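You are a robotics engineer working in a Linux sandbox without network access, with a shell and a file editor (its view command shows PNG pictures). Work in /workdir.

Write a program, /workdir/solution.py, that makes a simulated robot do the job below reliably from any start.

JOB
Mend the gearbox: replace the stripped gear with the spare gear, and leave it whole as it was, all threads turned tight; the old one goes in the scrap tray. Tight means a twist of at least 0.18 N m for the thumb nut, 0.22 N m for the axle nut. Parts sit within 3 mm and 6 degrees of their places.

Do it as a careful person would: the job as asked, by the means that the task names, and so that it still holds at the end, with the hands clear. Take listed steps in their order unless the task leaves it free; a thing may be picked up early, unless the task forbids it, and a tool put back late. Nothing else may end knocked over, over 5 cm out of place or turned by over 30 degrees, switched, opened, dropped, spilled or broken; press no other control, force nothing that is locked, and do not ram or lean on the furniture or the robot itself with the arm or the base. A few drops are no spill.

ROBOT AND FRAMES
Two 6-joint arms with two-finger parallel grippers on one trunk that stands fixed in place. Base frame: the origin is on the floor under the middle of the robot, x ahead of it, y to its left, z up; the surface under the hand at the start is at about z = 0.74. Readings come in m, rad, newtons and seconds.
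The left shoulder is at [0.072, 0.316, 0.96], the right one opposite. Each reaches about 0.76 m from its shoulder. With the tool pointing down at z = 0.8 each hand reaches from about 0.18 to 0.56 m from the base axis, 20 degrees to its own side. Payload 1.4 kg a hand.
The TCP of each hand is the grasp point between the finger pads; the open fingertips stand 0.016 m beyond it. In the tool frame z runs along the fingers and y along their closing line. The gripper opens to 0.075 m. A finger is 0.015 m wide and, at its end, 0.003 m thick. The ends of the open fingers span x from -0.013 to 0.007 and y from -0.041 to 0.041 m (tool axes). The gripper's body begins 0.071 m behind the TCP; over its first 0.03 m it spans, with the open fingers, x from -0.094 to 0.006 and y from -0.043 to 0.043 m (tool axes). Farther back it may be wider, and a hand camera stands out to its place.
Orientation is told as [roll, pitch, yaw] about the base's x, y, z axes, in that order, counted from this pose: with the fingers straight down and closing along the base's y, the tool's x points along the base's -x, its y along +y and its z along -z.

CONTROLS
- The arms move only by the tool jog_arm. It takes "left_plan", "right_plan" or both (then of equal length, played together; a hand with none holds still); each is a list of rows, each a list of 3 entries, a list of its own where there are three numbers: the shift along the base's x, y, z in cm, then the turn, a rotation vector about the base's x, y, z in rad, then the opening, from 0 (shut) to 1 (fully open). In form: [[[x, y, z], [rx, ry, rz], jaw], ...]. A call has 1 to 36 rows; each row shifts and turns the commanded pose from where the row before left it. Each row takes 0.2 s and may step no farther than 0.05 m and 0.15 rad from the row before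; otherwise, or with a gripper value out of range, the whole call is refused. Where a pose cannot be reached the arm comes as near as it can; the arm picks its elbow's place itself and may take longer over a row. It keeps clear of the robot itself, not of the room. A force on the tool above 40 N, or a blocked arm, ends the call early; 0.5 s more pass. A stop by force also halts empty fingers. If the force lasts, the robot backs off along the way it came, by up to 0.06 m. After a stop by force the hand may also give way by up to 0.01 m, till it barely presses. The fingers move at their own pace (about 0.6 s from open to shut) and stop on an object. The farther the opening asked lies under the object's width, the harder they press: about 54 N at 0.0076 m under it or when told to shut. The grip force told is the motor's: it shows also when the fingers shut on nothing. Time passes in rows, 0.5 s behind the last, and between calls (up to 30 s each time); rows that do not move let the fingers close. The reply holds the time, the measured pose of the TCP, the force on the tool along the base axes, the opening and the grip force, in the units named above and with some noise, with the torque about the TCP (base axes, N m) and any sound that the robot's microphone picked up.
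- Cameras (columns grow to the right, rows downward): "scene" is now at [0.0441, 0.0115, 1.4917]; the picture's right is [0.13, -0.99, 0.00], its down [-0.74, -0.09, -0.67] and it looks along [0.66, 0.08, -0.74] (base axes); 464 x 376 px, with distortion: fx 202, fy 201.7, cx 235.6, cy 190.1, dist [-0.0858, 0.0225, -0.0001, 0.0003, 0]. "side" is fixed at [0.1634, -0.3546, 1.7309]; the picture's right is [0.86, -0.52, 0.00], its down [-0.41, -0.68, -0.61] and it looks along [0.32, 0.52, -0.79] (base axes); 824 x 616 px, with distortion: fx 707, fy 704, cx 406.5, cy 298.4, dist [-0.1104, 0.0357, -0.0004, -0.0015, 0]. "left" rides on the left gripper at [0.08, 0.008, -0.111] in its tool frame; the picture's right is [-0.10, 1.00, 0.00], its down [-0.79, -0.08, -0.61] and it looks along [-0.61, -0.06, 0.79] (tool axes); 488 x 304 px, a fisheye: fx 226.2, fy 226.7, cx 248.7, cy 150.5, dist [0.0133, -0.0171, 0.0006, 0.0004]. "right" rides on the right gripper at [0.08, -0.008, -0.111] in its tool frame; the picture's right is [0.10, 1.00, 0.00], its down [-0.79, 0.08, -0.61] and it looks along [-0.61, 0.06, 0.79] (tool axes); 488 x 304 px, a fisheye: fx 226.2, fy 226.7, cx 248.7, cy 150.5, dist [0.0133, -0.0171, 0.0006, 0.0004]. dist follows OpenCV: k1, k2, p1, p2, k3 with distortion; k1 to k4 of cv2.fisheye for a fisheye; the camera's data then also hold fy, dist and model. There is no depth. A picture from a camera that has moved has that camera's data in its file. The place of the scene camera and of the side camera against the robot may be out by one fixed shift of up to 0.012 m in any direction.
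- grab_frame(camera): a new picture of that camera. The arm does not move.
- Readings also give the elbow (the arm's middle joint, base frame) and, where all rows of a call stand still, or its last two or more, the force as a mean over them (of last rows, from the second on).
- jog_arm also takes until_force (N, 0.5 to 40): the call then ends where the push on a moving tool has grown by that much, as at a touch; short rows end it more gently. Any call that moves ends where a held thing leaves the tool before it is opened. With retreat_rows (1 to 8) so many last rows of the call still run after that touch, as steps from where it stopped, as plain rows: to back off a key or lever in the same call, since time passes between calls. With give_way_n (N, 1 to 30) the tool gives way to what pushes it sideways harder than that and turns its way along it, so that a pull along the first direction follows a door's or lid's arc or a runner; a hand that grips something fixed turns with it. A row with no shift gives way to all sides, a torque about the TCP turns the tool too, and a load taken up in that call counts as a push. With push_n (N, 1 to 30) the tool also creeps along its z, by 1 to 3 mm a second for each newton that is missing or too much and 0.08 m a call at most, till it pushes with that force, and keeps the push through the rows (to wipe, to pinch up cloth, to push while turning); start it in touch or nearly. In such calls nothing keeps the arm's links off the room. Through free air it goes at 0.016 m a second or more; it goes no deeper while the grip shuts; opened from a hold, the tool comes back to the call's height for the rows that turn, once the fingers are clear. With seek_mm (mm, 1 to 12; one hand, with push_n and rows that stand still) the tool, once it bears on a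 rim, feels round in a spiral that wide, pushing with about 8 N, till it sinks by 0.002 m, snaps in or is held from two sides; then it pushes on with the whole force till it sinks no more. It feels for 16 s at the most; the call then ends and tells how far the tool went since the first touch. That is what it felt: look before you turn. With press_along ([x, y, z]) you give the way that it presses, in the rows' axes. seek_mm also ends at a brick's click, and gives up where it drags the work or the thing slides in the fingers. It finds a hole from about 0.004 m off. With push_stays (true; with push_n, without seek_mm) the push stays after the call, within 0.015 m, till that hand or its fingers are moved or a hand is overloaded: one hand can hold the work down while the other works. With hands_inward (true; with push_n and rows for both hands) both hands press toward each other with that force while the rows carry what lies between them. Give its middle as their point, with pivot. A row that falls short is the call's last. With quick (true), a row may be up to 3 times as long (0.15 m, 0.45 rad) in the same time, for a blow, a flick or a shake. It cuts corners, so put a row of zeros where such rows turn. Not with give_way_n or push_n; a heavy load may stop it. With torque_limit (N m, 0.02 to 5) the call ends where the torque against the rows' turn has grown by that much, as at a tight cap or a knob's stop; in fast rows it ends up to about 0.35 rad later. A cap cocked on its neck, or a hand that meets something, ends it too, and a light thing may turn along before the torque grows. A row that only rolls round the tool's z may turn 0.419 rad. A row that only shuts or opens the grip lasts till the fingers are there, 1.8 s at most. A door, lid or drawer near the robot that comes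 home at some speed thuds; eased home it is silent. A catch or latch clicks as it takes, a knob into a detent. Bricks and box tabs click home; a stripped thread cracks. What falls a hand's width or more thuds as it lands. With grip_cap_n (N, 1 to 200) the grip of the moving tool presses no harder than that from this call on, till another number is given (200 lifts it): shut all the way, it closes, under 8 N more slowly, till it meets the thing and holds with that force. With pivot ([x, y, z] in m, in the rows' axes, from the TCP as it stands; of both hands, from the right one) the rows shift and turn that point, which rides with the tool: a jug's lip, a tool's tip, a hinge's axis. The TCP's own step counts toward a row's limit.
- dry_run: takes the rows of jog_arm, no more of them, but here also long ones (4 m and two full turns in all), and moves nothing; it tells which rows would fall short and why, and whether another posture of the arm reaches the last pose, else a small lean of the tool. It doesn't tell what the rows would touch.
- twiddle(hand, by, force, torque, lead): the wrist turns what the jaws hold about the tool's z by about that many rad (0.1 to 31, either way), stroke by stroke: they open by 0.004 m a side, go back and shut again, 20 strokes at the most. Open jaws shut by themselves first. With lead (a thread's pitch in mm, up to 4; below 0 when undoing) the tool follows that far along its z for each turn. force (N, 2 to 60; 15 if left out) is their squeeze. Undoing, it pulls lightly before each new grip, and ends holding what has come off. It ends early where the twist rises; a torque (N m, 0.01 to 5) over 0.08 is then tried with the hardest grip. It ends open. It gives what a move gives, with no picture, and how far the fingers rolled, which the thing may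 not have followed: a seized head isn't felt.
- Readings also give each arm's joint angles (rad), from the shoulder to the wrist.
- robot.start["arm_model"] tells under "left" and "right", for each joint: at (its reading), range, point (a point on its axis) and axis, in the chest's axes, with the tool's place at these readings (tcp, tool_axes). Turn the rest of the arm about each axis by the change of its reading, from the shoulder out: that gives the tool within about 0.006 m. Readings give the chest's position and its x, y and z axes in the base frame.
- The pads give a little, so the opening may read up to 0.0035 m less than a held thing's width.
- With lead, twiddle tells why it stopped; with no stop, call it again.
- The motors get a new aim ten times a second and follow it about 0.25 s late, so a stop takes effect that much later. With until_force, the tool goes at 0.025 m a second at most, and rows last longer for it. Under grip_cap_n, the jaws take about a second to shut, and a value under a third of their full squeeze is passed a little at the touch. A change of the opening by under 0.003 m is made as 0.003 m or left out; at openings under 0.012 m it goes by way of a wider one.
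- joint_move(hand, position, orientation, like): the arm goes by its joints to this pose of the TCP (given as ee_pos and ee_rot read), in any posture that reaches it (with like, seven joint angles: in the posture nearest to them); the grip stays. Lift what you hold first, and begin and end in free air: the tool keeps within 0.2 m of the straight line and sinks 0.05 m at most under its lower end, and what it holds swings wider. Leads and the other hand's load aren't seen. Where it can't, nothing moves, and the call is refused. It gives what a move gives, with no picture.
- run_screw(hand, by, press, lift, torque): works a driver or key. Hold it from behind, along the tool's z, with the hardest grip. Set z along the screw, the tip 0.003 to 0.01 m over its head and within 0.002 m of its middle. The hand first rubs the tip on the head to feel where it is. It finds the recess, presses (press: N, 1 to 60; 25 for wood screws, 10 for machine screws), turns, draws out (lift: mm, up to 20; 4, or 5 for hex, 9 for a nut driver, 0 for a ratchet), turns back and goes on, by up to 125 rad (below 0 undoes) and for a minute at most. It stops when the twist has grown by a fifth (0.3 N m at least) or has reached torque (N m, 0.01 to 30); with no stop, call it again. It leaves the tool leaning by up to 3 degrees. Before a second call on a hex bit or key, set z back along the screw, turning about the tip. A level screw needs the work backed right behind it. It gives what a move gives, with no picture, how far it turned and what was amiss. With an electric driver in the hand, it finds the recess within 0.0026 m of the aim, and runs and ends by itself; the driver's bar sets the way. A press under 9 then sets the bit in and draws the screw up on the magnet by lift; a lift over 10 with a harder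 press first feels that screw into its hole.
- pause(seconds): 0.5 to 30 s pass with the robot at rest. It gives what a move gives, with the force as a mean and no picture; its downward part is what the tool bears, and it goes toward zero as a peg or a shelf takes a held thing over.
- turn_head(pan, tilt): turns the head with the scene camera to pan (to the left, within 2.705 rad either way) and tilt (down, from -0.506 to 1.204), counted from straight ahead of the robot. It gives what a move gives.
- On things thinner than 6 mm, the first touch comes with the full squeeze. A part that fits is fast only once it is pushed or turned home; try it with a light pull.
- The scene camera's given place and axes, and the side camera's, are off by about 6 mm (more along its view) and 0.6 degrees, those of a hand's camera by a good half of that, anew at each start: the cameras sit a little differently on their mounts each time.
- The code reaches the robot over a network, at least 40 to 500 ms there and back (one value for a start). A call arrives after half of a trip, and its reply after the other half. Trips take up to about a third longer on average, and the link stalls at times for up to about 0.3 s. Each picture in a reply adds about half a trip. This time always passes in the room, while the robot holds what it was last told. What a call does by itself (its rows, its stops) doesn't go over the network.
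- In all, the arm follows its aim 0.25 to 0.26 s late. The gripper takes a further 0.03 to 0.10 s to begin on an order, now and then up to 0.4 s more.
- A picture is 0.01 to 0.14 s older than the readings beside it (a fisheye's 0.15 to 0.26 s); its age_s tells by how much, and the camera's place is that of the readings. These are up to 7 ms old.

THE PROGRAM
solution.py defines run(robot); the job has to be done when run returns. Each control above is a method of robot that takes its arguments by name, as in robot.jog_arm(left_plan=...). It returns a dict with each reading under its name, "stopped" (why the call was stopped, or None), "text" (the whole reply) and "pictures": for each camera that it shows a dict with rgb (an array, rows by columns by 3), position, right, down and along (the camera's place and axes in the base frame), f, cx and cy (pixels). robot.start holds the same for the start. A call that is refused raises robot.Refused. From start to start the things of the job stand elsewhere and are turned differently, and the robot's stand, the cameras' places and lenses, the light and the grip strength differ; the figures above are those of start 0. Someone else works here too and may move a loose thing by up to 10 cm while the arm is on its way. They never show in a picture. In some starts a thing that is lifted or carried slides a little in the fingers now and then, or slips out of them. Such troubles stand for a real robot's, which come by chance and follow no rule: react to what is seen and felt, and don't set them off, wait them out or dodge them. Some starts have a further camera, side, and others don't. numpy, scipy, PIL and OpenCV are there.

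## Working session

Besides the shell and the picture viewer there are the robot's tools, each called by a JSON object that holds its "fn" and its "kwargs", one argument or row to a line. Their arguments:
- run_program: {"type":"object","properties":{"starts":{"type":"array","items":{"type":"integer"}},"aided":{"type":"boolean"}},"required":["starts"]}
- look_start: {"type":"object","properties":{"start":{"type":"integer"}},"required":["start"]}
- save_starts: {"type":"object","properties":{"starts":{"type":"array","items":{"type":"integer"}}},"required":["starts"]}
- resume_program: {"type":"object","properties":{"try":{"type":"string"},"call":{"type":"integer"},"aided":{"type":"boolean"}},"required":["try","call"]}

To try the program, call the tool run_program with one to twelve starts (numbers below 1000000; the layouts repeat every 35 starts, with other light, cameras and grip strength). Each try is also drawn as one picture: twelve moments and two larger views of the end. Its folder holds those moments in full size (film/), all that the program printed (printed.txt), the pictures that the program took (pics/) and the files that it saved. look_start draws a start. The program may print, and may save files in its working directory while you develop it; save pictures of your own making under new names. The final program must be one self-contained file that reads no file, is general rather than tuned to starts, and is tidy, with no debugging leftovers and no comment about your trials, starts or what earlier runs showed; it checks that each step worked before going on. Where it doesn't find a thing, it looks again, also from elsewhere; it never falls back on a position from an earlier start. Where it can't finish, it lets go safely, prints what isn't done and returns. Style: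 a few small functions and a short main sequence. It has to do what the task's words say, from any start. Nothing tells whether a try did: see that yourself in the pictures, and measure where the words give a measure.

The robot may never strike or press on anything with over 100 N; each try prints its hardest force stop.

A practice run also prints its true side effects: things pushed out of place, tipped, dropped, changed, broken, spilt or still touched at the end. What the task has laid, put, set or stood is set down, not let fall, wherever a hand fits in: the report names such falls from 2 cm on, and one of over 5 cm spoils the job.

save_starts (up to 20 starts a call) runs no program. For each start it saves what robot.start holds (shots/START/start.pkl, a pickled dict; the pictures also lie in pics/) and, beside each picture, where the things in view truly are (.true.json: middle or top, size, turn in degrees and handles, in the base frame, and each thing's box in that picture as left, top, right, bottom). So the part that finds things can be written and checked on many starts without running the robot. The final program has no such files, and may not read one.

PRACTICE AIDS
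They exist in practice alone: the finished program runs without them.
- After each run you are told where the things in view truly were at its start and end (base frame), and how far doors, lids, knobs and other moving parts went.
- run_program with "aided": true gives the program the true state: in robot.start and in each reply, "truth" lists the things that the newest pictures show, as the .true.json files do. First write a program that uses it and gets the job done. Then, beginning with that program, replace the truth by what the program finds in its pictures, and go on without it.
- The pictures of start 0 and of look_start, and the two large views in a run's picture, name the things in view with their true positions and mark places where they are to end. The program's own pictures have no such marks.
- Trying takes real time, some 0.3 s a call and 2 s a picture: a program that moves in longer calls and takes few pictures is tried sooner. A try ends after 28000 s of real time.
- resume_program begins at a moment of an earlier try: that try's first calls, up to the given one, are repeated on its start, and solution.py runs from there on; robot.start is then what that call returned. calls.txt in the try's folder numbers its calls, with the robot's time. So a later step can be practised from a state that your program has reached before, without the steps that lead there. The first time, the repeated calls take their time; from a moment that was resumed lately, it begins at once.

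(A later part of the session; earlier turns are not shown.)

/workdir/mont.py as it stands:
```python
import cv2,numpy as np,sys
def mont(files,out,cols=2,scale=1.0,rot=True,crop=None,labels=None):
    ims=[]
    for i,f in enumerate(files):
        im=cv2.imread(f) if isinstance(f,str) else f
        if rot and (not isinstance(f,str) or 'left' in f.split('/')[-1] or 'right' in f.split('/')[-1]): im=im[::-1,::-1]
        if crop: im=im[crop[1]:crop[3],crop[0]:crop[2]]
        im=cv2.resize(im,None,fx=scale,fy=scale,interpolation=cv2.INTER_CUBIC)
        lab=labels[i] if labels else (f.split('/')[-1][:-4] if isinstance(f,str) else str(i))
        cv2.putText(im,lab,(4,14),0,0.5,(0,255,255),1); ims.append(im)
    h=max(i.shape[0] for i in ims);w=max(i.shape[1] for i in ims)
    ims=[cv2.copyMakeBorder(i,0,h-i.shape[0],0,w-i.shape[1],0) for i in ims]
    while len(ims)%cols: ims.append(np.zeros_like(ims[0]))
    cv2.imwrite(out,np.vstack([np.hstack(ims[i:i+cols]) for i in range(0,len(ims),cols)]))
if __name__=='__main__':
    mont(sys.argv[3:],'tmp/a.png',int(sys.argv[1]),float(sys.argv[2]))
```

View /workdir/tmp/a.png

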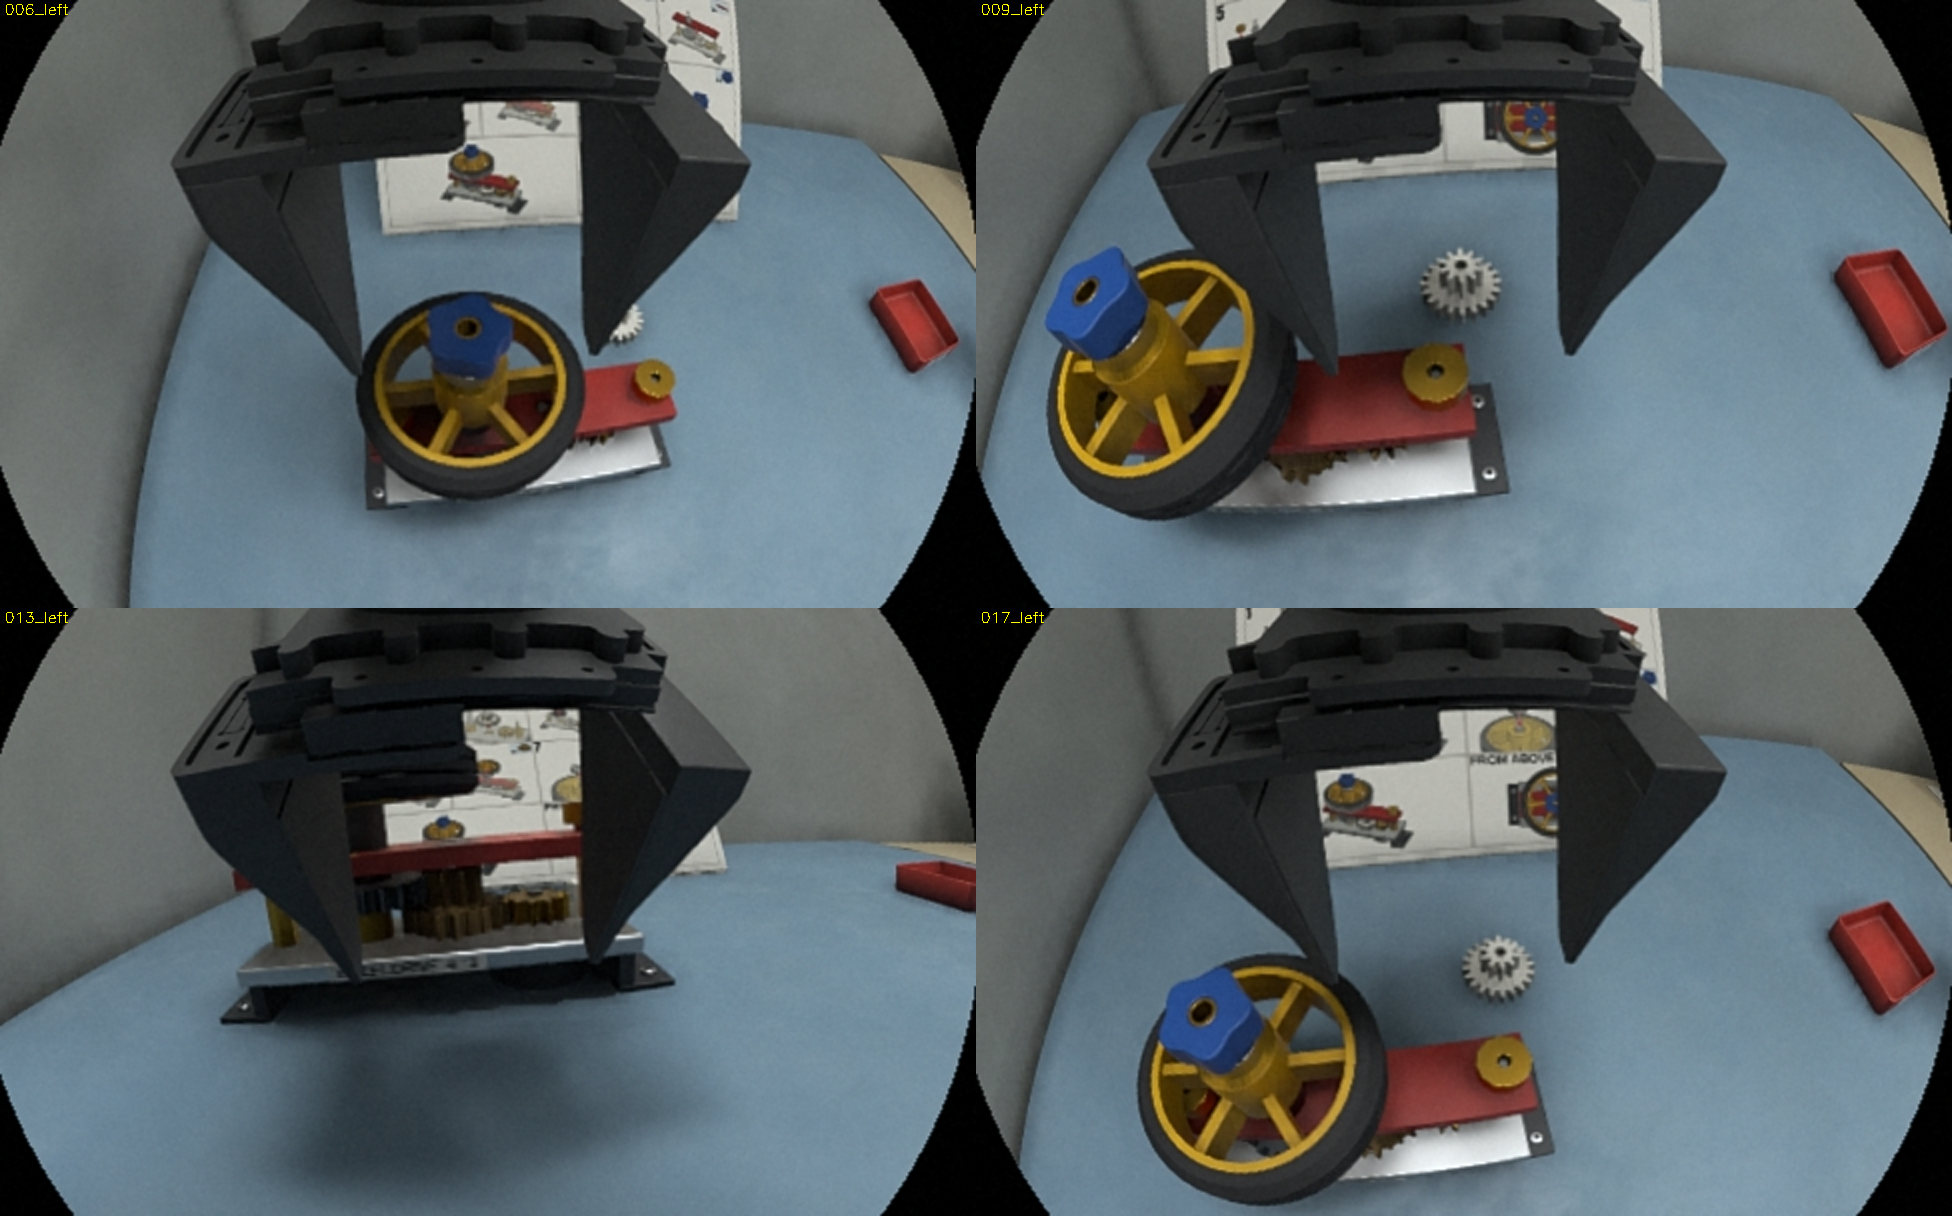

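```bash
cd /workdir; cat > kin.py <<'E'
import numpy as np
from scipy.spatial.transform import Rotation as Rot
DOWN=np.diag([-1.,1.,-1.])
J=[0,1,3,4,5,6]
def rv(w): return Rot.from_rotvec(w).as_matrix()
def vr(R): return Rot.from_matrix(R).as_rotvec()
def rpy2R(r): return Rot.from_euler('xyz',r).as_matrix()@DOWN
def R2rpy(R): return Rot.from_matrix(R@DOWN).as_euler('xyz')
class Kin:
    def __init__(s,start,hand):
        m=start['arm_model'][hand]
        c=np.array([0,0,0.96])
        s.q0=np.array(m['at'])[J]; s.rng=np.array(m['range'])[J]
        s.P=np.array(m['point'])[J]+c; A=np.array(m['axis'])[J]; s.A=A/np.linalg.norm(A,axis=1)[:,None]
        s.p0=np.array(m['tcp'])+c; s.R0=Rot.from_matrix(np.array(m['tool_axes']).T).as_matrix()
    def fk(s,q,jac=False):
        R=np.eye(3);t=np.zeros(3);ax=[];pt=[]
        for i in range(6):
            ax.append(R@s.A[i]);pt.append(R@s.P[i]+t)
            Ri=rv(s.A[i]*(q[i]-s.q0[i])); t=t+R@(s.P[i]-Ri@s.P[i]); R=R@Ri
        p=R@s.p0+t
        if not jac: return p,R@s.R0
        ax=np.array(ax);pt=np.array(pt)
        return p,R@s.R0,np.vstack([np.cross(ax,p-pt).T,ax.T])
    def ik(s,p,R,q=None,lim=True):
        q=np.array([0,0.6,1.4,1.0,1.57,0.]) if q is None else np.array(q,float)
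        for _ in range(60):
            pp,RR,Jm=s.fk(q,True)
            e=np.r_[p-pp,vr(R@RR.T)]
            if np.abs(e).max()<1e-7: break
            W=np.diag([1,1,1,.2,.2,.2])
            dq=np.linalg.solve((W@Jm).T@(W@Jm)+1e-6*np.eye(6),(W@Jm).T@(W@e))
            q=q+dq*min(1,0.4/np.abs(dq).max())
            if lim: q=np.clip(q,s.rng[:,0],s.rng[:,1])
        return q,np.linalg.norm(e[:3])+0.2*np.linalg.norm(e[3:])
E
cat > t1.py <<'E'
from kin import *
import pickle,re
np.set_printoptions(precision=4,suppress=True,linewidth=160)
d=pickle.load(open('shots/0/start.pkl','rb'))
k=Kin(d,'left')
txt=open('runs/003_start0/printed.txt').read()
P=[eval(x) for x in re.findall(r'^left_ee_pos: (.*)',txt,re.M)];RR=[eval(x) for x in re.findall(r'^left_ee_rot: (.*)',txt,re.M)];Q=[eval(x) for x in re.findall(r'^left_joint angles: (.*)',txt,re.M)]
for p,r,q in zip(P,RR,Q):
    pp,R=k.fk(np.array(q)[J]); print((pp-p)*1000,R2rpy(R)-r)
for yaw in (0,1.57,-1.57,2.0):
  for x,y in ((0.507,0.35),(0.507,0.15),(0.457,0.4)):
    out=[]
    for z in (0.82,0.86,0.89,0.92,0.95,0.98,1.0):
        az=np.arctan2(y-0.3,x-0.06)
        q,e=k.ik(np.array([x,y,z]),rpy2R([0,0,yaw+az]),[-az,0.6,1.4,1.0,1.57,yaw],lim=False)
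        out.append(f'{q[3]:.2f}/{q[2]:.2f}' if e<1e-4 else '  ---  ')
    print(yaw,x,y,out)
E
python3 t1.py
```

```text
[0.5142 0.1817 0.0398] [ 0.0004 -0.0003 -0.0022]
[ 0.2724 -0.1918  0.0164] [-0.0002 -0.      0.0008]
[ 0.2877 -0.4055  0.1736] [-0.0002 -0.0017 -0.0011]
[-0.3457  0.414  -0.2748] [ 0.0007  0.0019 -0.0001]
[-0.4112 -0.2532 -0.3027] [ 0.0012  0.001  -0.002 ]
[-0.0536 -0.2964 -0.2082] [-0.0007  0.0004  0.    ]
[ 0.5028 -0.0146 -0.1582] [ 0.0013  0.0001 -0.0013]
[-0.2031  0.218   0.0065] [ 0.0015  0.0004 -0.0002]
[ 0.0547 -0.3203 -0.2337] [-0.0005 -0.      0.    ]
[-0.1123 -0.2064  0.2259] [ 0.0003  0.     -0.002 ]
0 0.507 0.35 ['1.18/0.95', '1.32/0.83', '1.45/0.69', '1.64/0.41', '  ---  ', '  ---  ', '  ---  ']
0 0.507 0.15 ['1.32/0.65', '1.54/0.38', '  ---  ', '  ---  ', '  ---  ', '  ---  ', '  ---  ']
0 0.457 0.4 ['1.01/1.31', '1.14/1.22', '1.25/1.13', '1.36/1.02', '1.50/0.87', '1.66/0.65', '1.89/0.27']
1.57 0.507 0.35 ['1.01/1.32', '1.14/1.23', '1.24/1.14', '1.36/1.03', '1.49/0.89', '1.65/0.67', '1.84/0.38']
1.57 0.507 0.15 ['1.09/1.14', '1.22/1.05', '1.33/0.94', '1.46/0.80', '1.63/0.58', '  ---  ', '  ---  ']
1.57 0.457 0.4 ['0.89/1.58', '1.02/1.51', '1.13/1.43', '1.24/1.34', '1.36/1.23', '1.48/1.09', '1.58/0.97']
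-1.57 0.507 0.35 ['1.01/1.32', '1.14/1.23', '1.24/1.14', '1.36/1.03', '1.49/0.89', '1.65/0.67', '1.84/0.38']
-1.57 0.507 0.15 ['1.09/1.14', '1.22/1.05', '1.33/0.94', '1.46/0.80', '1.63/0.58', '  ---  ', '  ---  ']
-1.57 0.457 0.4 ['0.89/1.58', '1.02/1.51', '1.13/1.43', '1.24/1.34', '1.36/1.23', '1.48/1.09', '1.58/0.97']
2.0 0.507 0.35 ['0.95/1.45', '1.08/1.37', '1.18/1.29', '1.30/1.19', '1.42/1.06', '1.56/0.90', '1.67/0.75']
2.0 0.507 0.15 ['1.02/1.29', '1.15/1.21', '1.25/1.12', '1.37/1.01', '1.50/0.85', '1.68/0.62', '  ---  ']
2.0 0.457 0.4 ['0.85/1.69', '0.98/1.62', '1.09/1.55', '1.20/1.46', '1.31/1.35', '1.44/1.22', '1.52/1.12']
```

```bash
cd /workdir
cat > solution.py <<'E'
import numpy as np, time, pickle, sys
sys.path.insert(0,'/workdir')
from kin import *
def run(robot):
    s=robot.start; k=Kin(s,'left'); log=[]
    st={}
    def rec(tag,r):
        st['r']=r
        log.append(dict(tag=tag,r={a:b for a,b in r.items()},cmd=(st['p'].copy(),st['R'].copy())))
    def jm(p,R):
        st['p']=np.array(p,float);st['R']=R
        r=robot.joint_move(hand='left',position=list(p),orientation=list(R2rpy(R)))
        rec('jm',r); print(r['text'].split('right_')[0])
    def go(p,R,jaw=1.0,tag='go',still=0):
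        d=np.array(p)-st['p']; w=vr(R@st['R'].T)
        n=int(max(np.linalg.norm(d)/0.03,np.linalg.norm(w)/0.12))+1
        rows=[[list(d*100/n),list(w/n),jaw]]*n+[[[0,0,0],[0,0,0],jaw]]*still
        st['p']=np.array(p,float);st['R']=R
        rec(tag,robot.jog_arm(left_plan=rows))
        if st['r']['stopped'] or 'out of reach' in st['r']['text']: print('PROBLEM',p,st['r']['text'])
    def grab():
        r=robot.grab_frame(camera='left'); log.append(dict(tag='pic',pic=r['pictures']['left'],r=st['r'],cmd=(st['p'].copy(),st['R'].copy())))
    robot.jog_arm(left_plan=[[[0,0,3],[0,0,0],1]]*3)
    jm([0.40,0.25,0.96],rpy2R([0,0,0]))
    print(robot.dry_run(left_plan=[[[0,0,1],[0,0,0],1]])['text'])
    go([0.45,0.25,0.94],rpy2R([0,0,0]))
    rec('pause',robot.pause(seconds=2))
    q,_=k.ik(st['p'],st['R'])
    for j in range(6):
        step=[0.004,0.004,0.004,0.012,0.012,0.012][j]
        for sg in [1]*7+[-1]*14+[1]*7:
            q[j]+=sg*step
            go(*k.fk(q),tag=f'j{j}')
    for yaw,x,y,z,pit in [(0,.46,.30,.94,0),(0,.47,.36,.94,0),(0,.5,.3,.96,-.3),(0,.5,.22,.94,-.3),(0,.47,.2,.9,0),(0,.42,.2,.94,0),(0,.38,.3,.94,-.5),(0,.38,.3,.85,-.6),(0,.38,.38,.94,-.3),(0,.42,.3,.96,0),
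           (1.57,.45,.3,.95,0),(1.57,.5,.3,.94,0),(1.57,.5,.35,.94,0),(1.57,.5,.23,.93,0),(1.57,.5,.2,.87,0),(1.57,.5,.25,.94,0),(.8,.48,.3,.94,0),(0,.44,.3,.95,0),(-.8,.48,.3,.94,0),(-1.57,.5,.35,.94,0),(-1.57,.5,.40,.94,0),(-1.57,.5,.3,.94,0),(-1.57,.45,.33,.97,0),(0,.42,.3,.96,0)]:
        go([x,y,z],rpy2R([0,pit,yaw]),still=2); grab()
    for jaw in (0.8,0.6,0.4,0.2,0.0,1.0):
        go([.30,.25,.88],rpy2R([0,0,0]),jaw,still=4); grab()
    pickle.dump(log,open('log.pkl','wb'))
E
```

```text
(no output)
```

{"fn": "run_program", "kwargs": {
  "starts": [0]
}}

```text
start 0: the program ran to its end; ended at 237 s after 233 calls; force stops 0; side effects: none; picture: runs/004_start0/film.png
truly, at the start (base frame, m): spare gear middle [0.614, 0.213, 0.754], turned -5.0 degrees; output gear middle [0.507, 0.35, 0.827], turned -90.0 degrees; drive wheel middle [0.507, 0.35, 0.854], turned -90.0 degrees; bearing bridge middle [0.507, 0.317, 0.809], turned -90.0 degrees; spacer middle [0.507, 0.35, 0.877], turned -90.0 degrees; thumb nut middle [0.507, 0.398, 0.821], turned -90.0 degrees; thumb nut middle [0.507, 0.237, 0.821], turned -90.0 degrees; axle nut middle [0.507, 0.35, 0.891], turned -90.0 degrees; stripped gear middle [0.507, 0.307, 0.786], turned -90.0 degrees; scrap tray top [0.54, -0.203, 0.744], turned -88.0 degrees; scrap tray middle [0.54, -0.203, 0.754], turned -88.0 degrees
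truly, at the end (base frame, m): spare gear middle [0.614, 0.213, 0.754], turned -5.0 degrees; output gear middle [0.507, 0.35, 0.827], turned -90.0 degrees; drive wheel middle [0.507, 0.35, 0.854], turned -90.0 degrees; bearing bridge middle [0.507, 0.317, 0.809], turned -90.0 degrees; spacer middle [0.507, 0.35, 0.877], turned -90.0 degrees; thumb nut middle [0.507, 0.398, 0.821], turned -90.0 degrees; thumb nut middle [0.507, 0.237, 0.821], turned -90.0 degrees; axle nut middle [0.507, 0.35, 0.891], turned -90.0 degrees; stripped gear middle [0.507, 0.307, 0.786], turned -90.0 degrees; scrap tray top [0.54, -0.203, 0.744], turned -88.0 degrees; scrap tray middle [0.54, -0.203, 0.754], turned -88.0 degrees
time_s: 2.9
left_ee_pos: [0.4019, 0.2477, 0.9605]
left_ee_rot: [-0.014, -0.025, -0.056]
left_wrist_force: [-3.3, 0.3, -1.2]
left_torque: [-0.08, -0.03, -0.04]
left_width: 0.075
left_gripper_force: 0.0
left_joint angles: [0.136, 0.436, 0.0, 1.365, 1.316, 1.559, 0.08]
left_elbow: [0.1899, 0.282, 1.1991]

every row is in reach
```

```bash
cd /workdir; ls runs/004_start0; cat > t2.py <<'E'
from kin import *
import pickle,glob
np.set_printoptions(precision=1,suppress=True,linewidth=200)
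d=pickle.load(open('shots/0/start.pkl','rb'));k=Kin(d,'left')
log=pickle.load(open(glob.glob('runs/004_start0/**/log.pkl',recursive=True)[0],'rb'))
q0=None;rows={}
for l in log:
    if l['tag']=='pic':continue
    qc,_=k.ik(*l['cmd']); r=l['r']; qm=np.array(r['left_joint angles'])[J]
    if l['tag'][0]=='j' and l['tag']!='jm':
        j=int(l['tag'][1]); rows.setdefault(j,[]).append(((qc-q0)[j]*1e3,(qm-q0)[j]*1e3,r['left_wrist_force']))
    else:
        if l['tag']=='pause':q0=qc
        print(l['tag'],(qm-qc)*1e3,(np.array(r['left_ee_pos'])-l['cmd'][0])*1e3,r['left_wrist_force'],r['left_width'])
for j in rows:
    print(j,'cmd ',np.round([a[0] for a in rows[j]]).astype(int));print(j,'meas',np.round([a[1] for a in rows[j]]).astype(int))
E
python3 t2.py
```

```text
calls.txt
film
film.png
log.pkl
pics
printed.txt
solution.py
jm [  6.4 -14.4  15.2 -25.4 -11.7 -49.7] [ 1.9 -2.3  0.5] [-3.3, 0.3, -1.2] 0.075
go [  9.2 -21.9  28.7 -38.3 -10.7   0.1] [ 2.3 -5.8  1.2] [-4.2, 1.0, -2.0] 0.075
pause [  7.2 -21.9  21.7 -24.3 -10.7   0.1] [ 0.6 -5.2  2.8] [-3.7, 0.8, -1.9] 0.075
go [ -5.  -23.2  13.  -17.3  -8.7  13.8] [1.6 0.1 5.4] [-4.4, 0.0, -2.1] 0.075
go [ -1.6 -30.1  31.1 -27.5  -6.7  12.3] [ 0.6 -0.8  4.3] [-6.2, -0.1, -1.8] 0.075
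go [ -3.   21.9 -12.8  25.4  -8.8 -23.1] [-3.4  1.4 -5.7] [3.5, 0.2, 1.5] 0.075
go [  4.2 -11.7  -7.3  25.7 -13.5 -15.9] [-5.4 -2.5  6.1] [0.0, 0.3, 0.8] 0.075
go [ -5.9 -25.5  28.9 -27.9  14.3 -13. ] [2.4 4.6 3.1] [-3.9, 1.0, -1.1] 0.075
go [ -3.7  15.6  -1.4 -26.8  14.3  -8.9] [ 7.1  1.9 -6.5] [3.5, -0.3, 0.5] 0.075
go [  4.9  15.1 -18.6  32.9  17.2  16.8] [-2.9  0.7 -1.2] [1.9, -0.5, 0.4] 0.075
go [  2.9 -17.7 -13.4  37.6  14.2  13.8] [-2.3  0.4  5.4] [-0.2, -0.7, 1.6] 0.075
go [  7.3 -27.1  27.1 -24.3  15.5  17.5] [-0.9 -1.   1.9] [-2.4, -1.1, -0.7] 0.075
go [  3.  -26.4  21.  -17.1 -15.7 -12.2] [-0.5 -3.7  3.8] [-4.0, 0.0, -1.5] 0.075
go [  9.1  23.8  -7.   20.7 -10.7 -15.1] [-4.  -5.3 -6.3] [2.8, 0.3, 0.4] 0.075
go [  0.4 -24.2  23.8 -24.1 -10.7 -14.7] [ 0.3 -1.6  4.5] [-4.6, -0.2, -1.7] 0.075
go [  1.2 -33.7  29.9 -25.7  -6.7  19.1] [ 1.4 -1.3  6.9] [-5.5, -1.6, -1.2] 0.075
go [  1.7  11.8  -6.7  21.4  -8.7 -15.4] [-4.7 -2.4 -3. ] [3.1, -0.3, 1.8] 0.075
go [ -0.8 -25.3 -10.6  23.4  -8.7 -10.9] [-1.  -1.2 13.6] [0.9, -0.3, 0.9] 0.075
go [  3.1  15.1  34.9 -31.5  -6.7  20. ] [ -0.2  -3.3 -14.4] [-0.7, 0.4, -1.3] 0.075
go [  3.8 -27.8  24.2 -22.   -6.7  18.6] [ 1.3 -3.2  5.1] [-3.6, -0.7, -0.8] 0.075
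go [-7.  30.  -7.9 21.4 -6.7 16.8] [-3.6  0.9 -7.6] [4.2, -0.3, 1.3] 0.075
go [ -1.8 -20.8  15.2 -17.   -6.7  20.1] [ 0.8 -0.9  4.5] [-5.0, 0.8, -2.6] 0.075
go [  8.8  32.1 -11.1  20.5  -4.7  19.7] [ -3.9  -4.2 -10.7] [3.7, -0.4, 0.8] 0.075
go [ 0.8 15.4 17.2  9.8 -3.7 17.6] [ -7.1  -1.5 -10.8] [-2.0, -0.6, -1.4] 0.075
go [  5.5  19.8   7.8  12.9  -6.7 -13.6] [ -4.9  -2.9 -10.4] [1.4, -0.8, -0.4] 0.075
go [  6.3  28.6 -19.2  19.   -4.7  17.2] [-0.6 -3.8 -5.9] [3.7, -0.5, 1.4] 0.075
go [  7.   -5.4 -16.   25.9  -4.7 -16.2] [-2.8 -2.4  5.8] [2.4, -0.5, 0.8] 0.075
go [ -6.4  29.9 -15.9  20.5  -8.7 -12.5] [-2.3  1.1 -2.8] [2.4, -1.0, 0.5] 0.06
go [ -5.4  29.9 -13.9  20.5  -8.7 -10.5] [-2.5  0.6 -2.8] [2.2, -0.2, 0.5] 0.0451
go [ -5.4  27.9 -13.9  20.5  -8.7 -10.5] [-2.5  0.7 -2.8] [2.6, -0.6, 0.1] 0.0299
go [ -5.4  27.9 -13.9  20.5  -8.7 -10.5] [-2.6  0.7 -2.8] [1.5, 0.0, 0.1] 0.015
go [ -3.4  27.9 -13.9  20.5  -8.7 -10.5] [-2.7  0.6 -2.8] [2.6, -0.8, -0.2] 0.0
go [ -3.4  27.9 -11.9  20.5  -6.7 -10.5] [-2.8  0.6 -2.9] [3.0, 0.2, -0.6] 0.075
0 cmd  [  4   8  12  16  20  24  28  24  20  16  12   8   4   0  -4  -8 -12 -16 -20 -24 -28 -24 -20 -16 -12  -8  -4   0]
0 meas [  9  11  12  14  18  19  25  25  21  19  19  16  14   9   5   0  -3  -9 -14 -16 -19 -19 -17 -16 -14 -14 -10  -7]
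1 cmd  [  4   8  12  16  20  24  28  24  20  16  12   8   4   0  -4  -8 -12 -16 -20 -24 -28 -24 -20 -16 -12  -8  -4   0]
1 meas [-17 -15 -14  -8  -8  -1   2   9   9   7   7   7   7   7   7   7   6   6   6   6   6   4   6   4   6   4   6   6]
2 cmd  [  4   8  12  16  20  24  28  24  20  16  12   8   4   0  -4  -8 -12 -16 -20 -24 -28 -24 -20 -16 -12  -8  -4   0]
2 meas [  5   5   7  12  12  12  21  21  19  21  19  19  19   7   7   7   1   0  -7  -7 -13 -16 -14 -16 -14  -4  -4  -4]
3 cmd  [ 12  24  36  48  60  72  84  72  60  48  36  24  12   0 -12 -24 -36 -48 -60 -72 -84 -72 -60 -48 -36 -24 -12   0]
3 meas [-10  -5   9  21  30  46  53  53  49  48  46  46  41  27  18  -1  -8 -22 -31 -40 -50 -55 -54 -54 -54 -41 -34 -26]
4 cmd  [ 12  24  36  48  60  72  84  72  60  48  36  24  12   0 -12 -24 -36 -48 -60 -72 -84 -72 -60 -48 -36 -24 -12   0]
4 meas [ -2   5  19  33  40  56  66  66  64  63  56  40  31  21   5  -4 -19 -28 -42 -51 -68 -68 -67 -65 -54 -44 -32 -19]
5 cmd  [ 12  24  36  48  60  72  84  72  60  48  36  24  12   0 -12 -24 -36 -48 -60 -72 -84 -72 -60 -48 -36 -24 -12   0]
5 meas [  2   4  14  26  40  51  63  63  63  61  54  44  32  21   5  -3 -16 -26 -43 -54 -64 -66 -66 -63 -52 -43 -33 -19]
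```

```bash
cd /workdir
ls runs/004_start0/pics/*left.png | sed -n '2,25p' | xargs python3 mont.py 4 1
```

```text
(no output)
```

View /workdir/tmp/a.png

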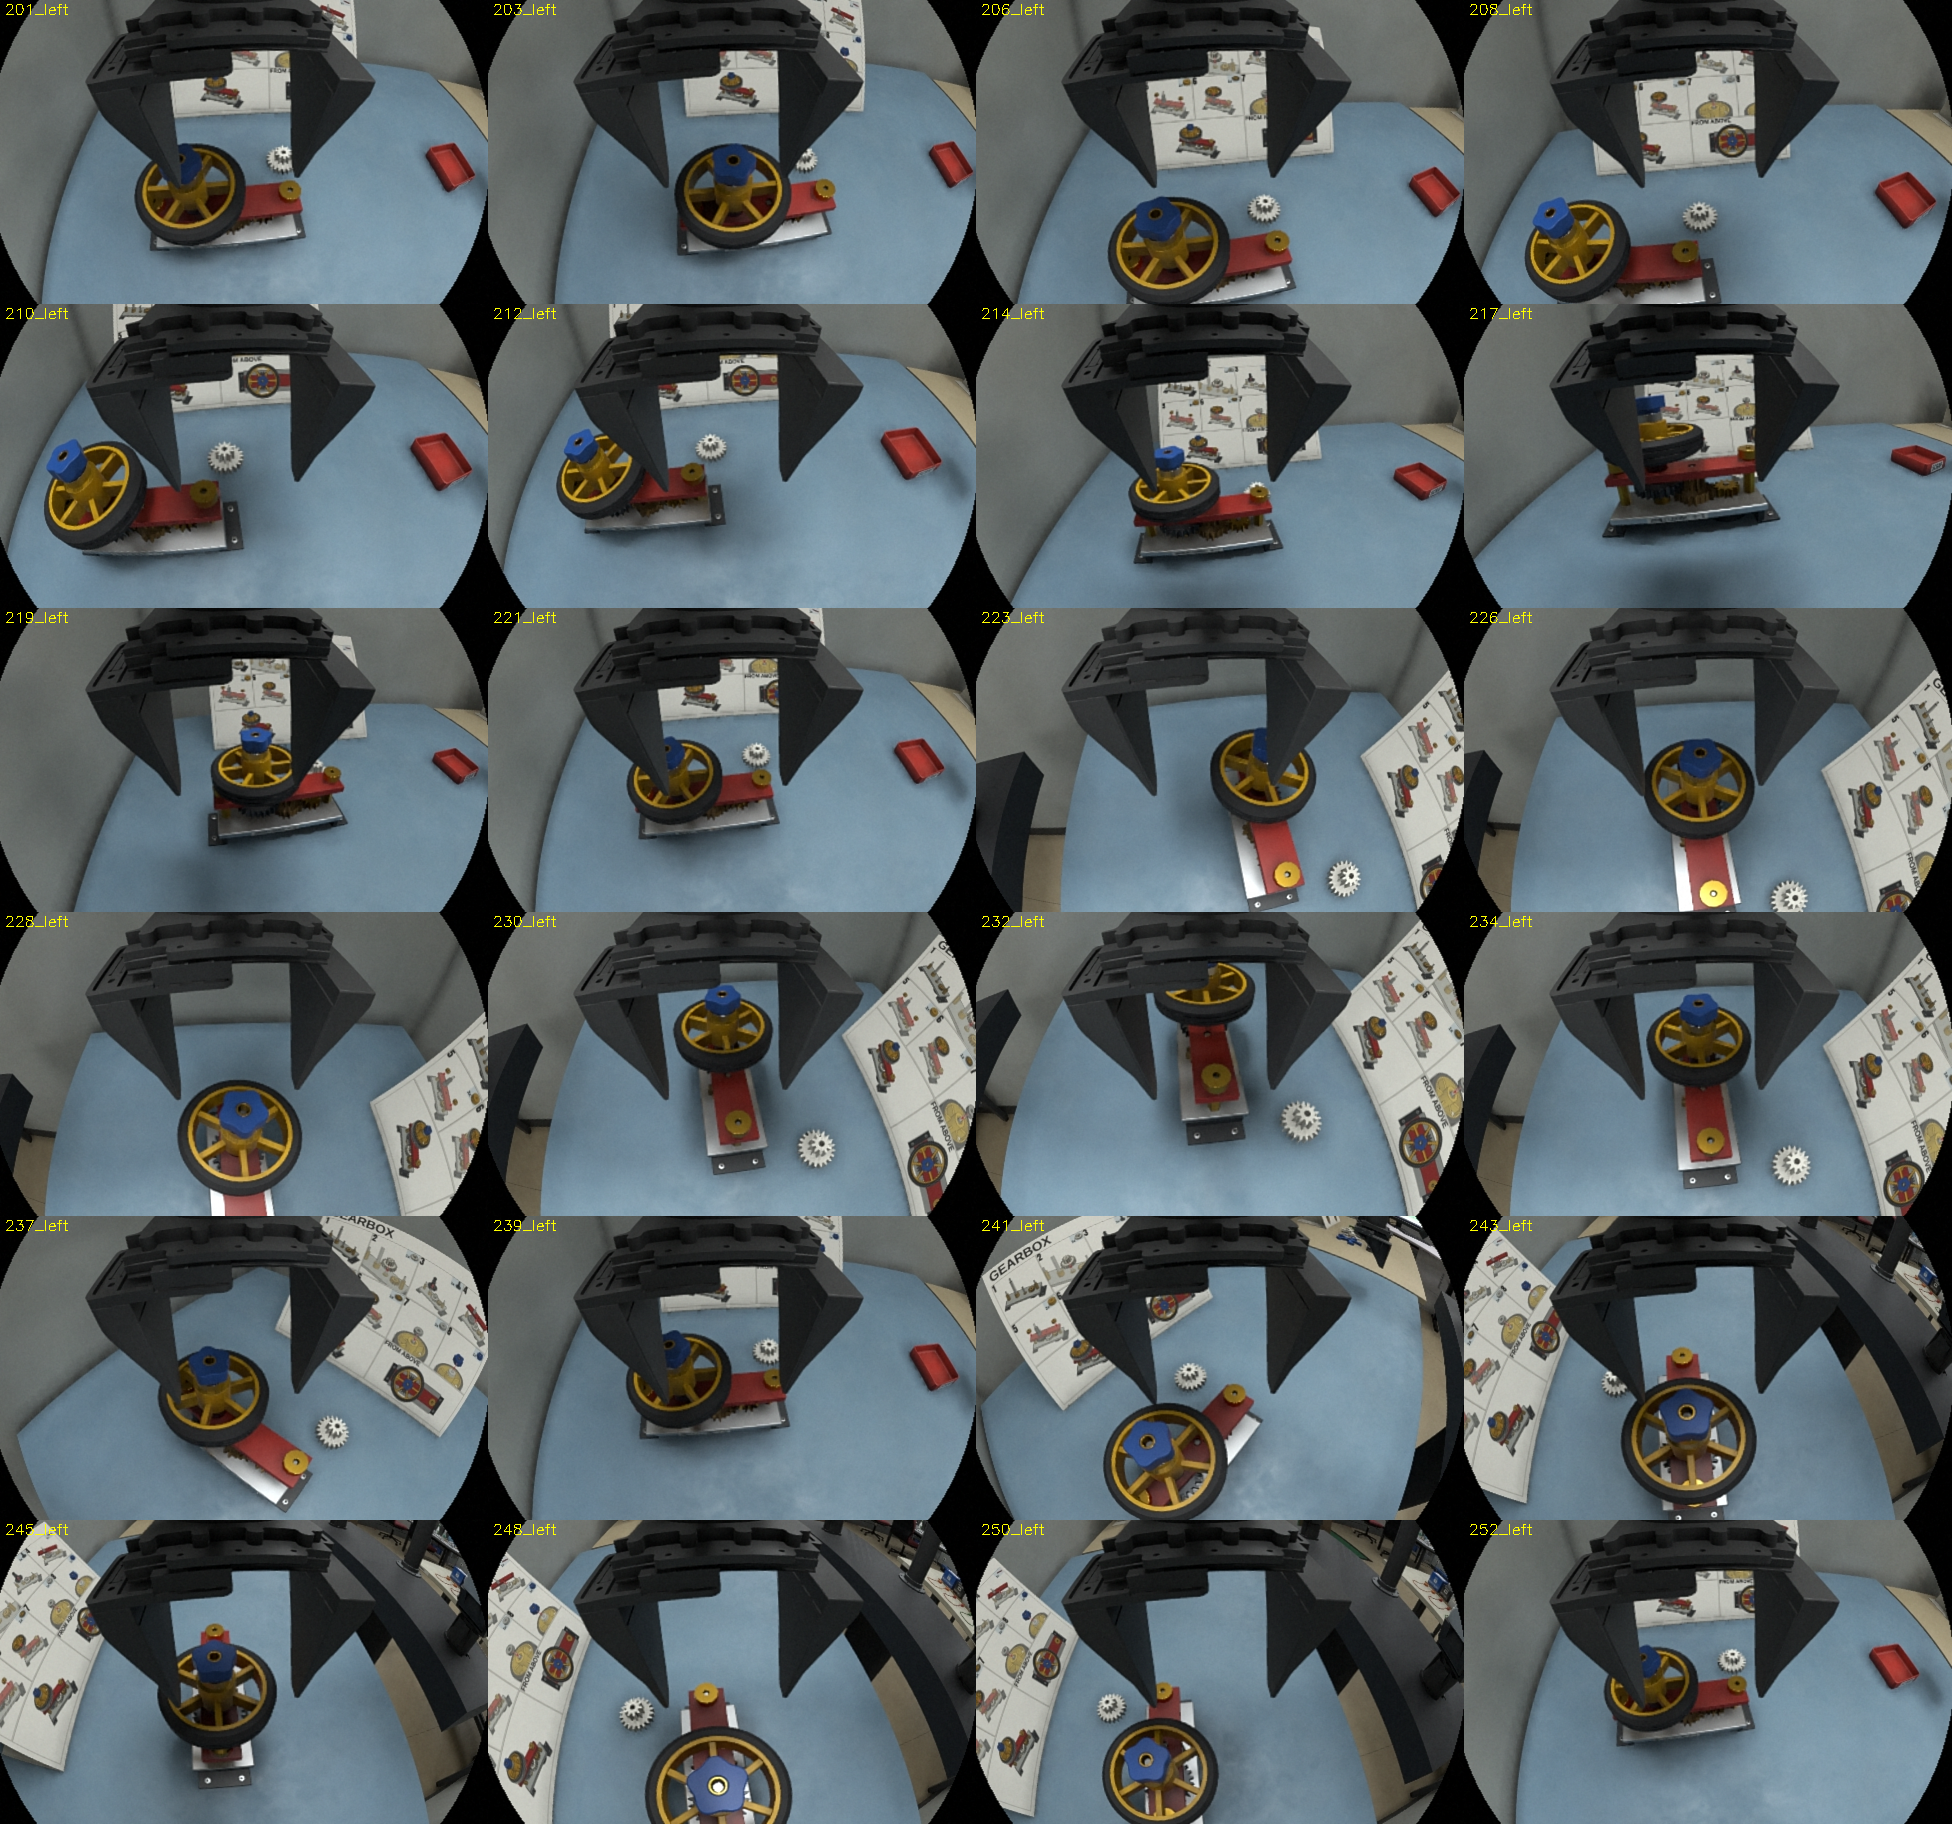

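```bash
cd /workdir; python3 -c "
from mont import *
R='runs/004_start0/pics/'
g=lambda n,x,y,w=220,h=150:cv2.imread(R+n+'_left.png')[y:y+h,x:x+w] if 0 else cv2.imread(R+n+'_left.png')[::-1,::-1][y:y+h,x:x+w]
ims=[g('217',120,85),g('214',135,125),g('210',30,120),g('234',140,130)]
ims=[(255*(i/255.)**0.6).astype(np.uint8) for i in ims]
mont(ims,'tmp/a.png',2,4,rot=False)"
```

```text
(no output)
```

View /workdir/tmp/a.png

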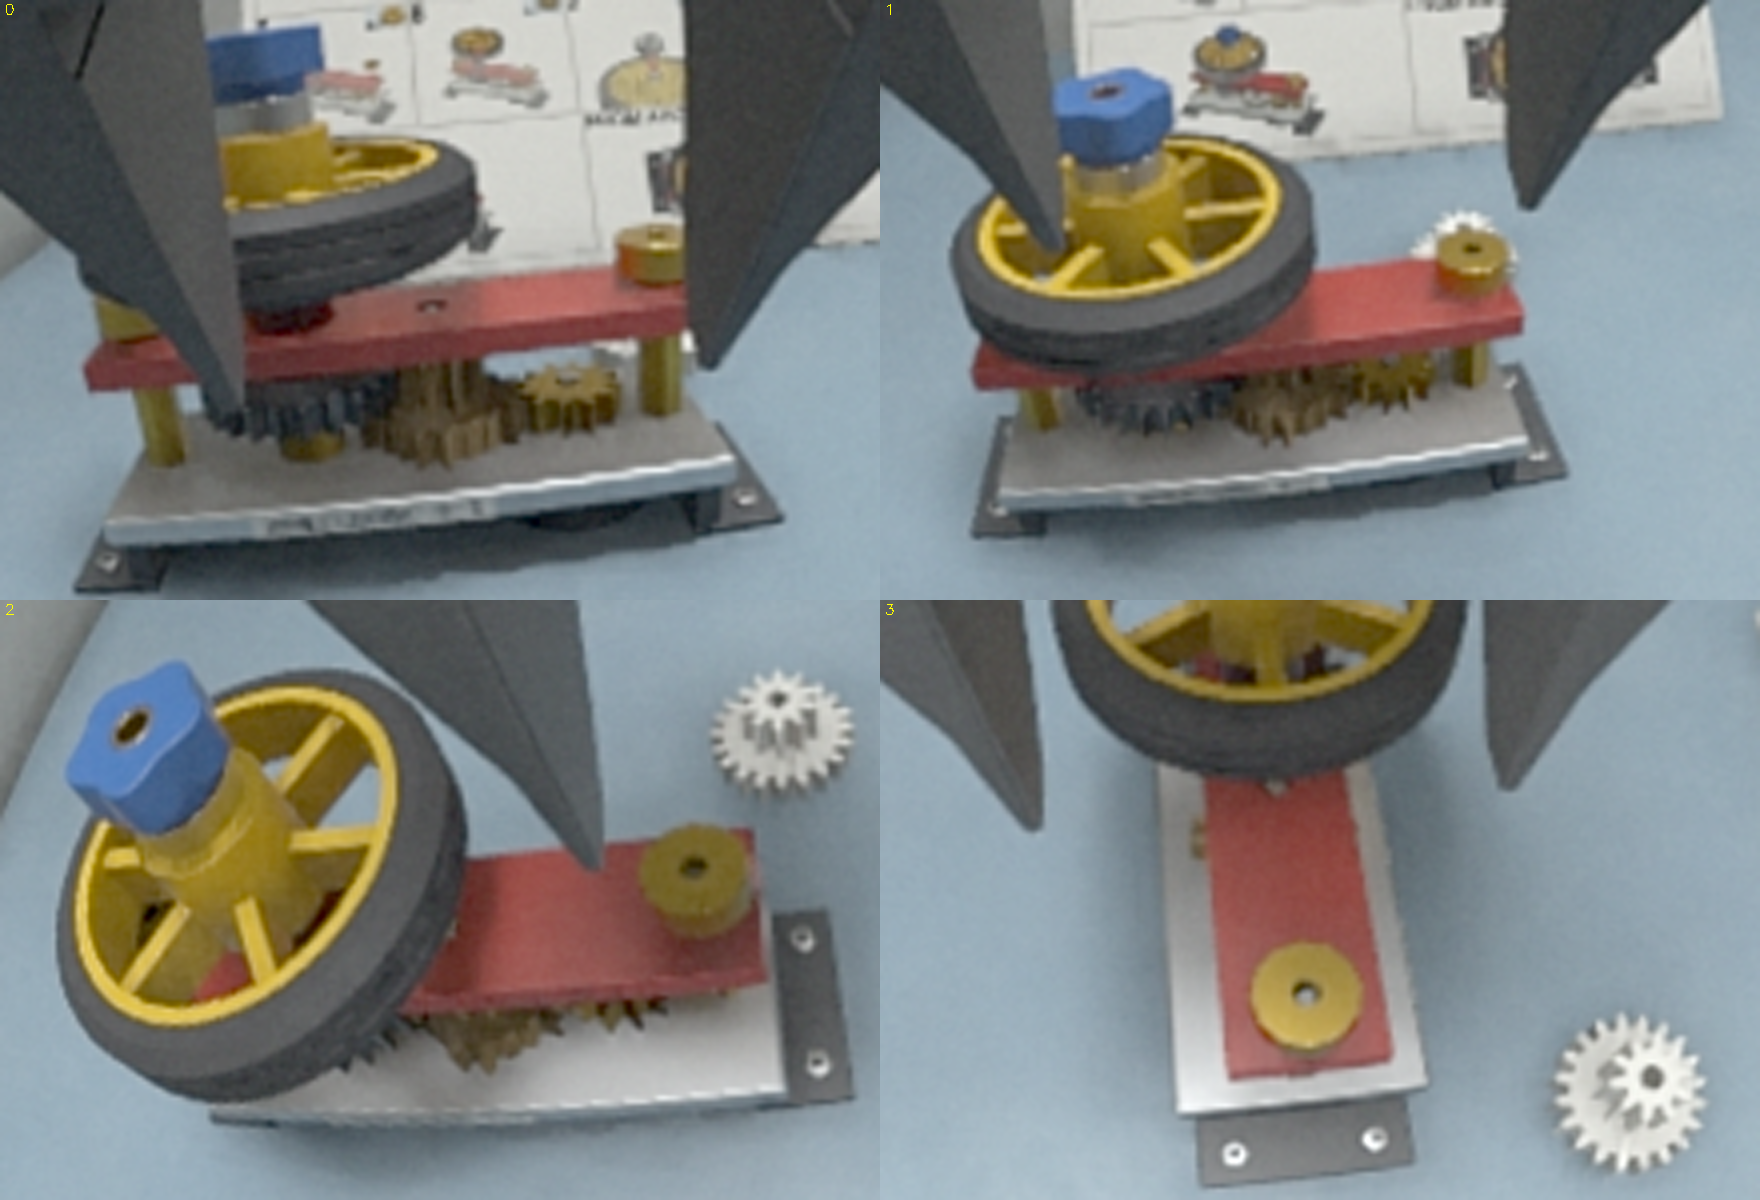

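```bash
cd /workdir; ls runs/004_start0/pics/*left.png | tail -6; python3 -c "
from mont import *
import glob
f=sorted(glob.glob('runs/004_start0/pics/*left.png'))[-6:]
ims=[]
for n in (f[5],f[2],f[4]):
    i=cv2.imread(n)[100:304,90:420]
    i=(255*np.clip(i/160.,0,1)**0.6).astype(np.uint8)
    i=cv2.resize(i,None,fx=3,fy=3,interpolation=cv2.INTER_CUBIC)
    for x in range(100,420,20):
        cv2.line(i,((x-90)*3+1,0),((x-90)*3+1,8),(0,255,255));cv2.putText(i,str(x),((x-90)*3-12,20),0,0.35,(0,255,255))
    for y in range(100,304,20):
        cv2.line(i,(0,(y-100)*3+1),(8,(y-100)*3+1),(0,255,255));cv2.putText(i,str(y),(10,(y-100)*3+5),0,0.35,(0,255,255))
    ims.append(i)
ims.append(cv2.resize(cv2.imread('runs/004_start0/film/05_'+sorted(glob.glob('runs/004_start0/film/05*'))[0].split('05_')[1]),(990,612)))
mont(ims,'tmp/a.png',2,1,rot=False)"
```

```text
runs/004_start0/pics/254_left.png
runs/004_start0/pics/257_left.png
runs/004_start0/pics/259_left.png
runs/004_start0/pics/261_left.png
runs/004_start0/pics/263_left.png
runs/004_start0/pics/265_left.png
```

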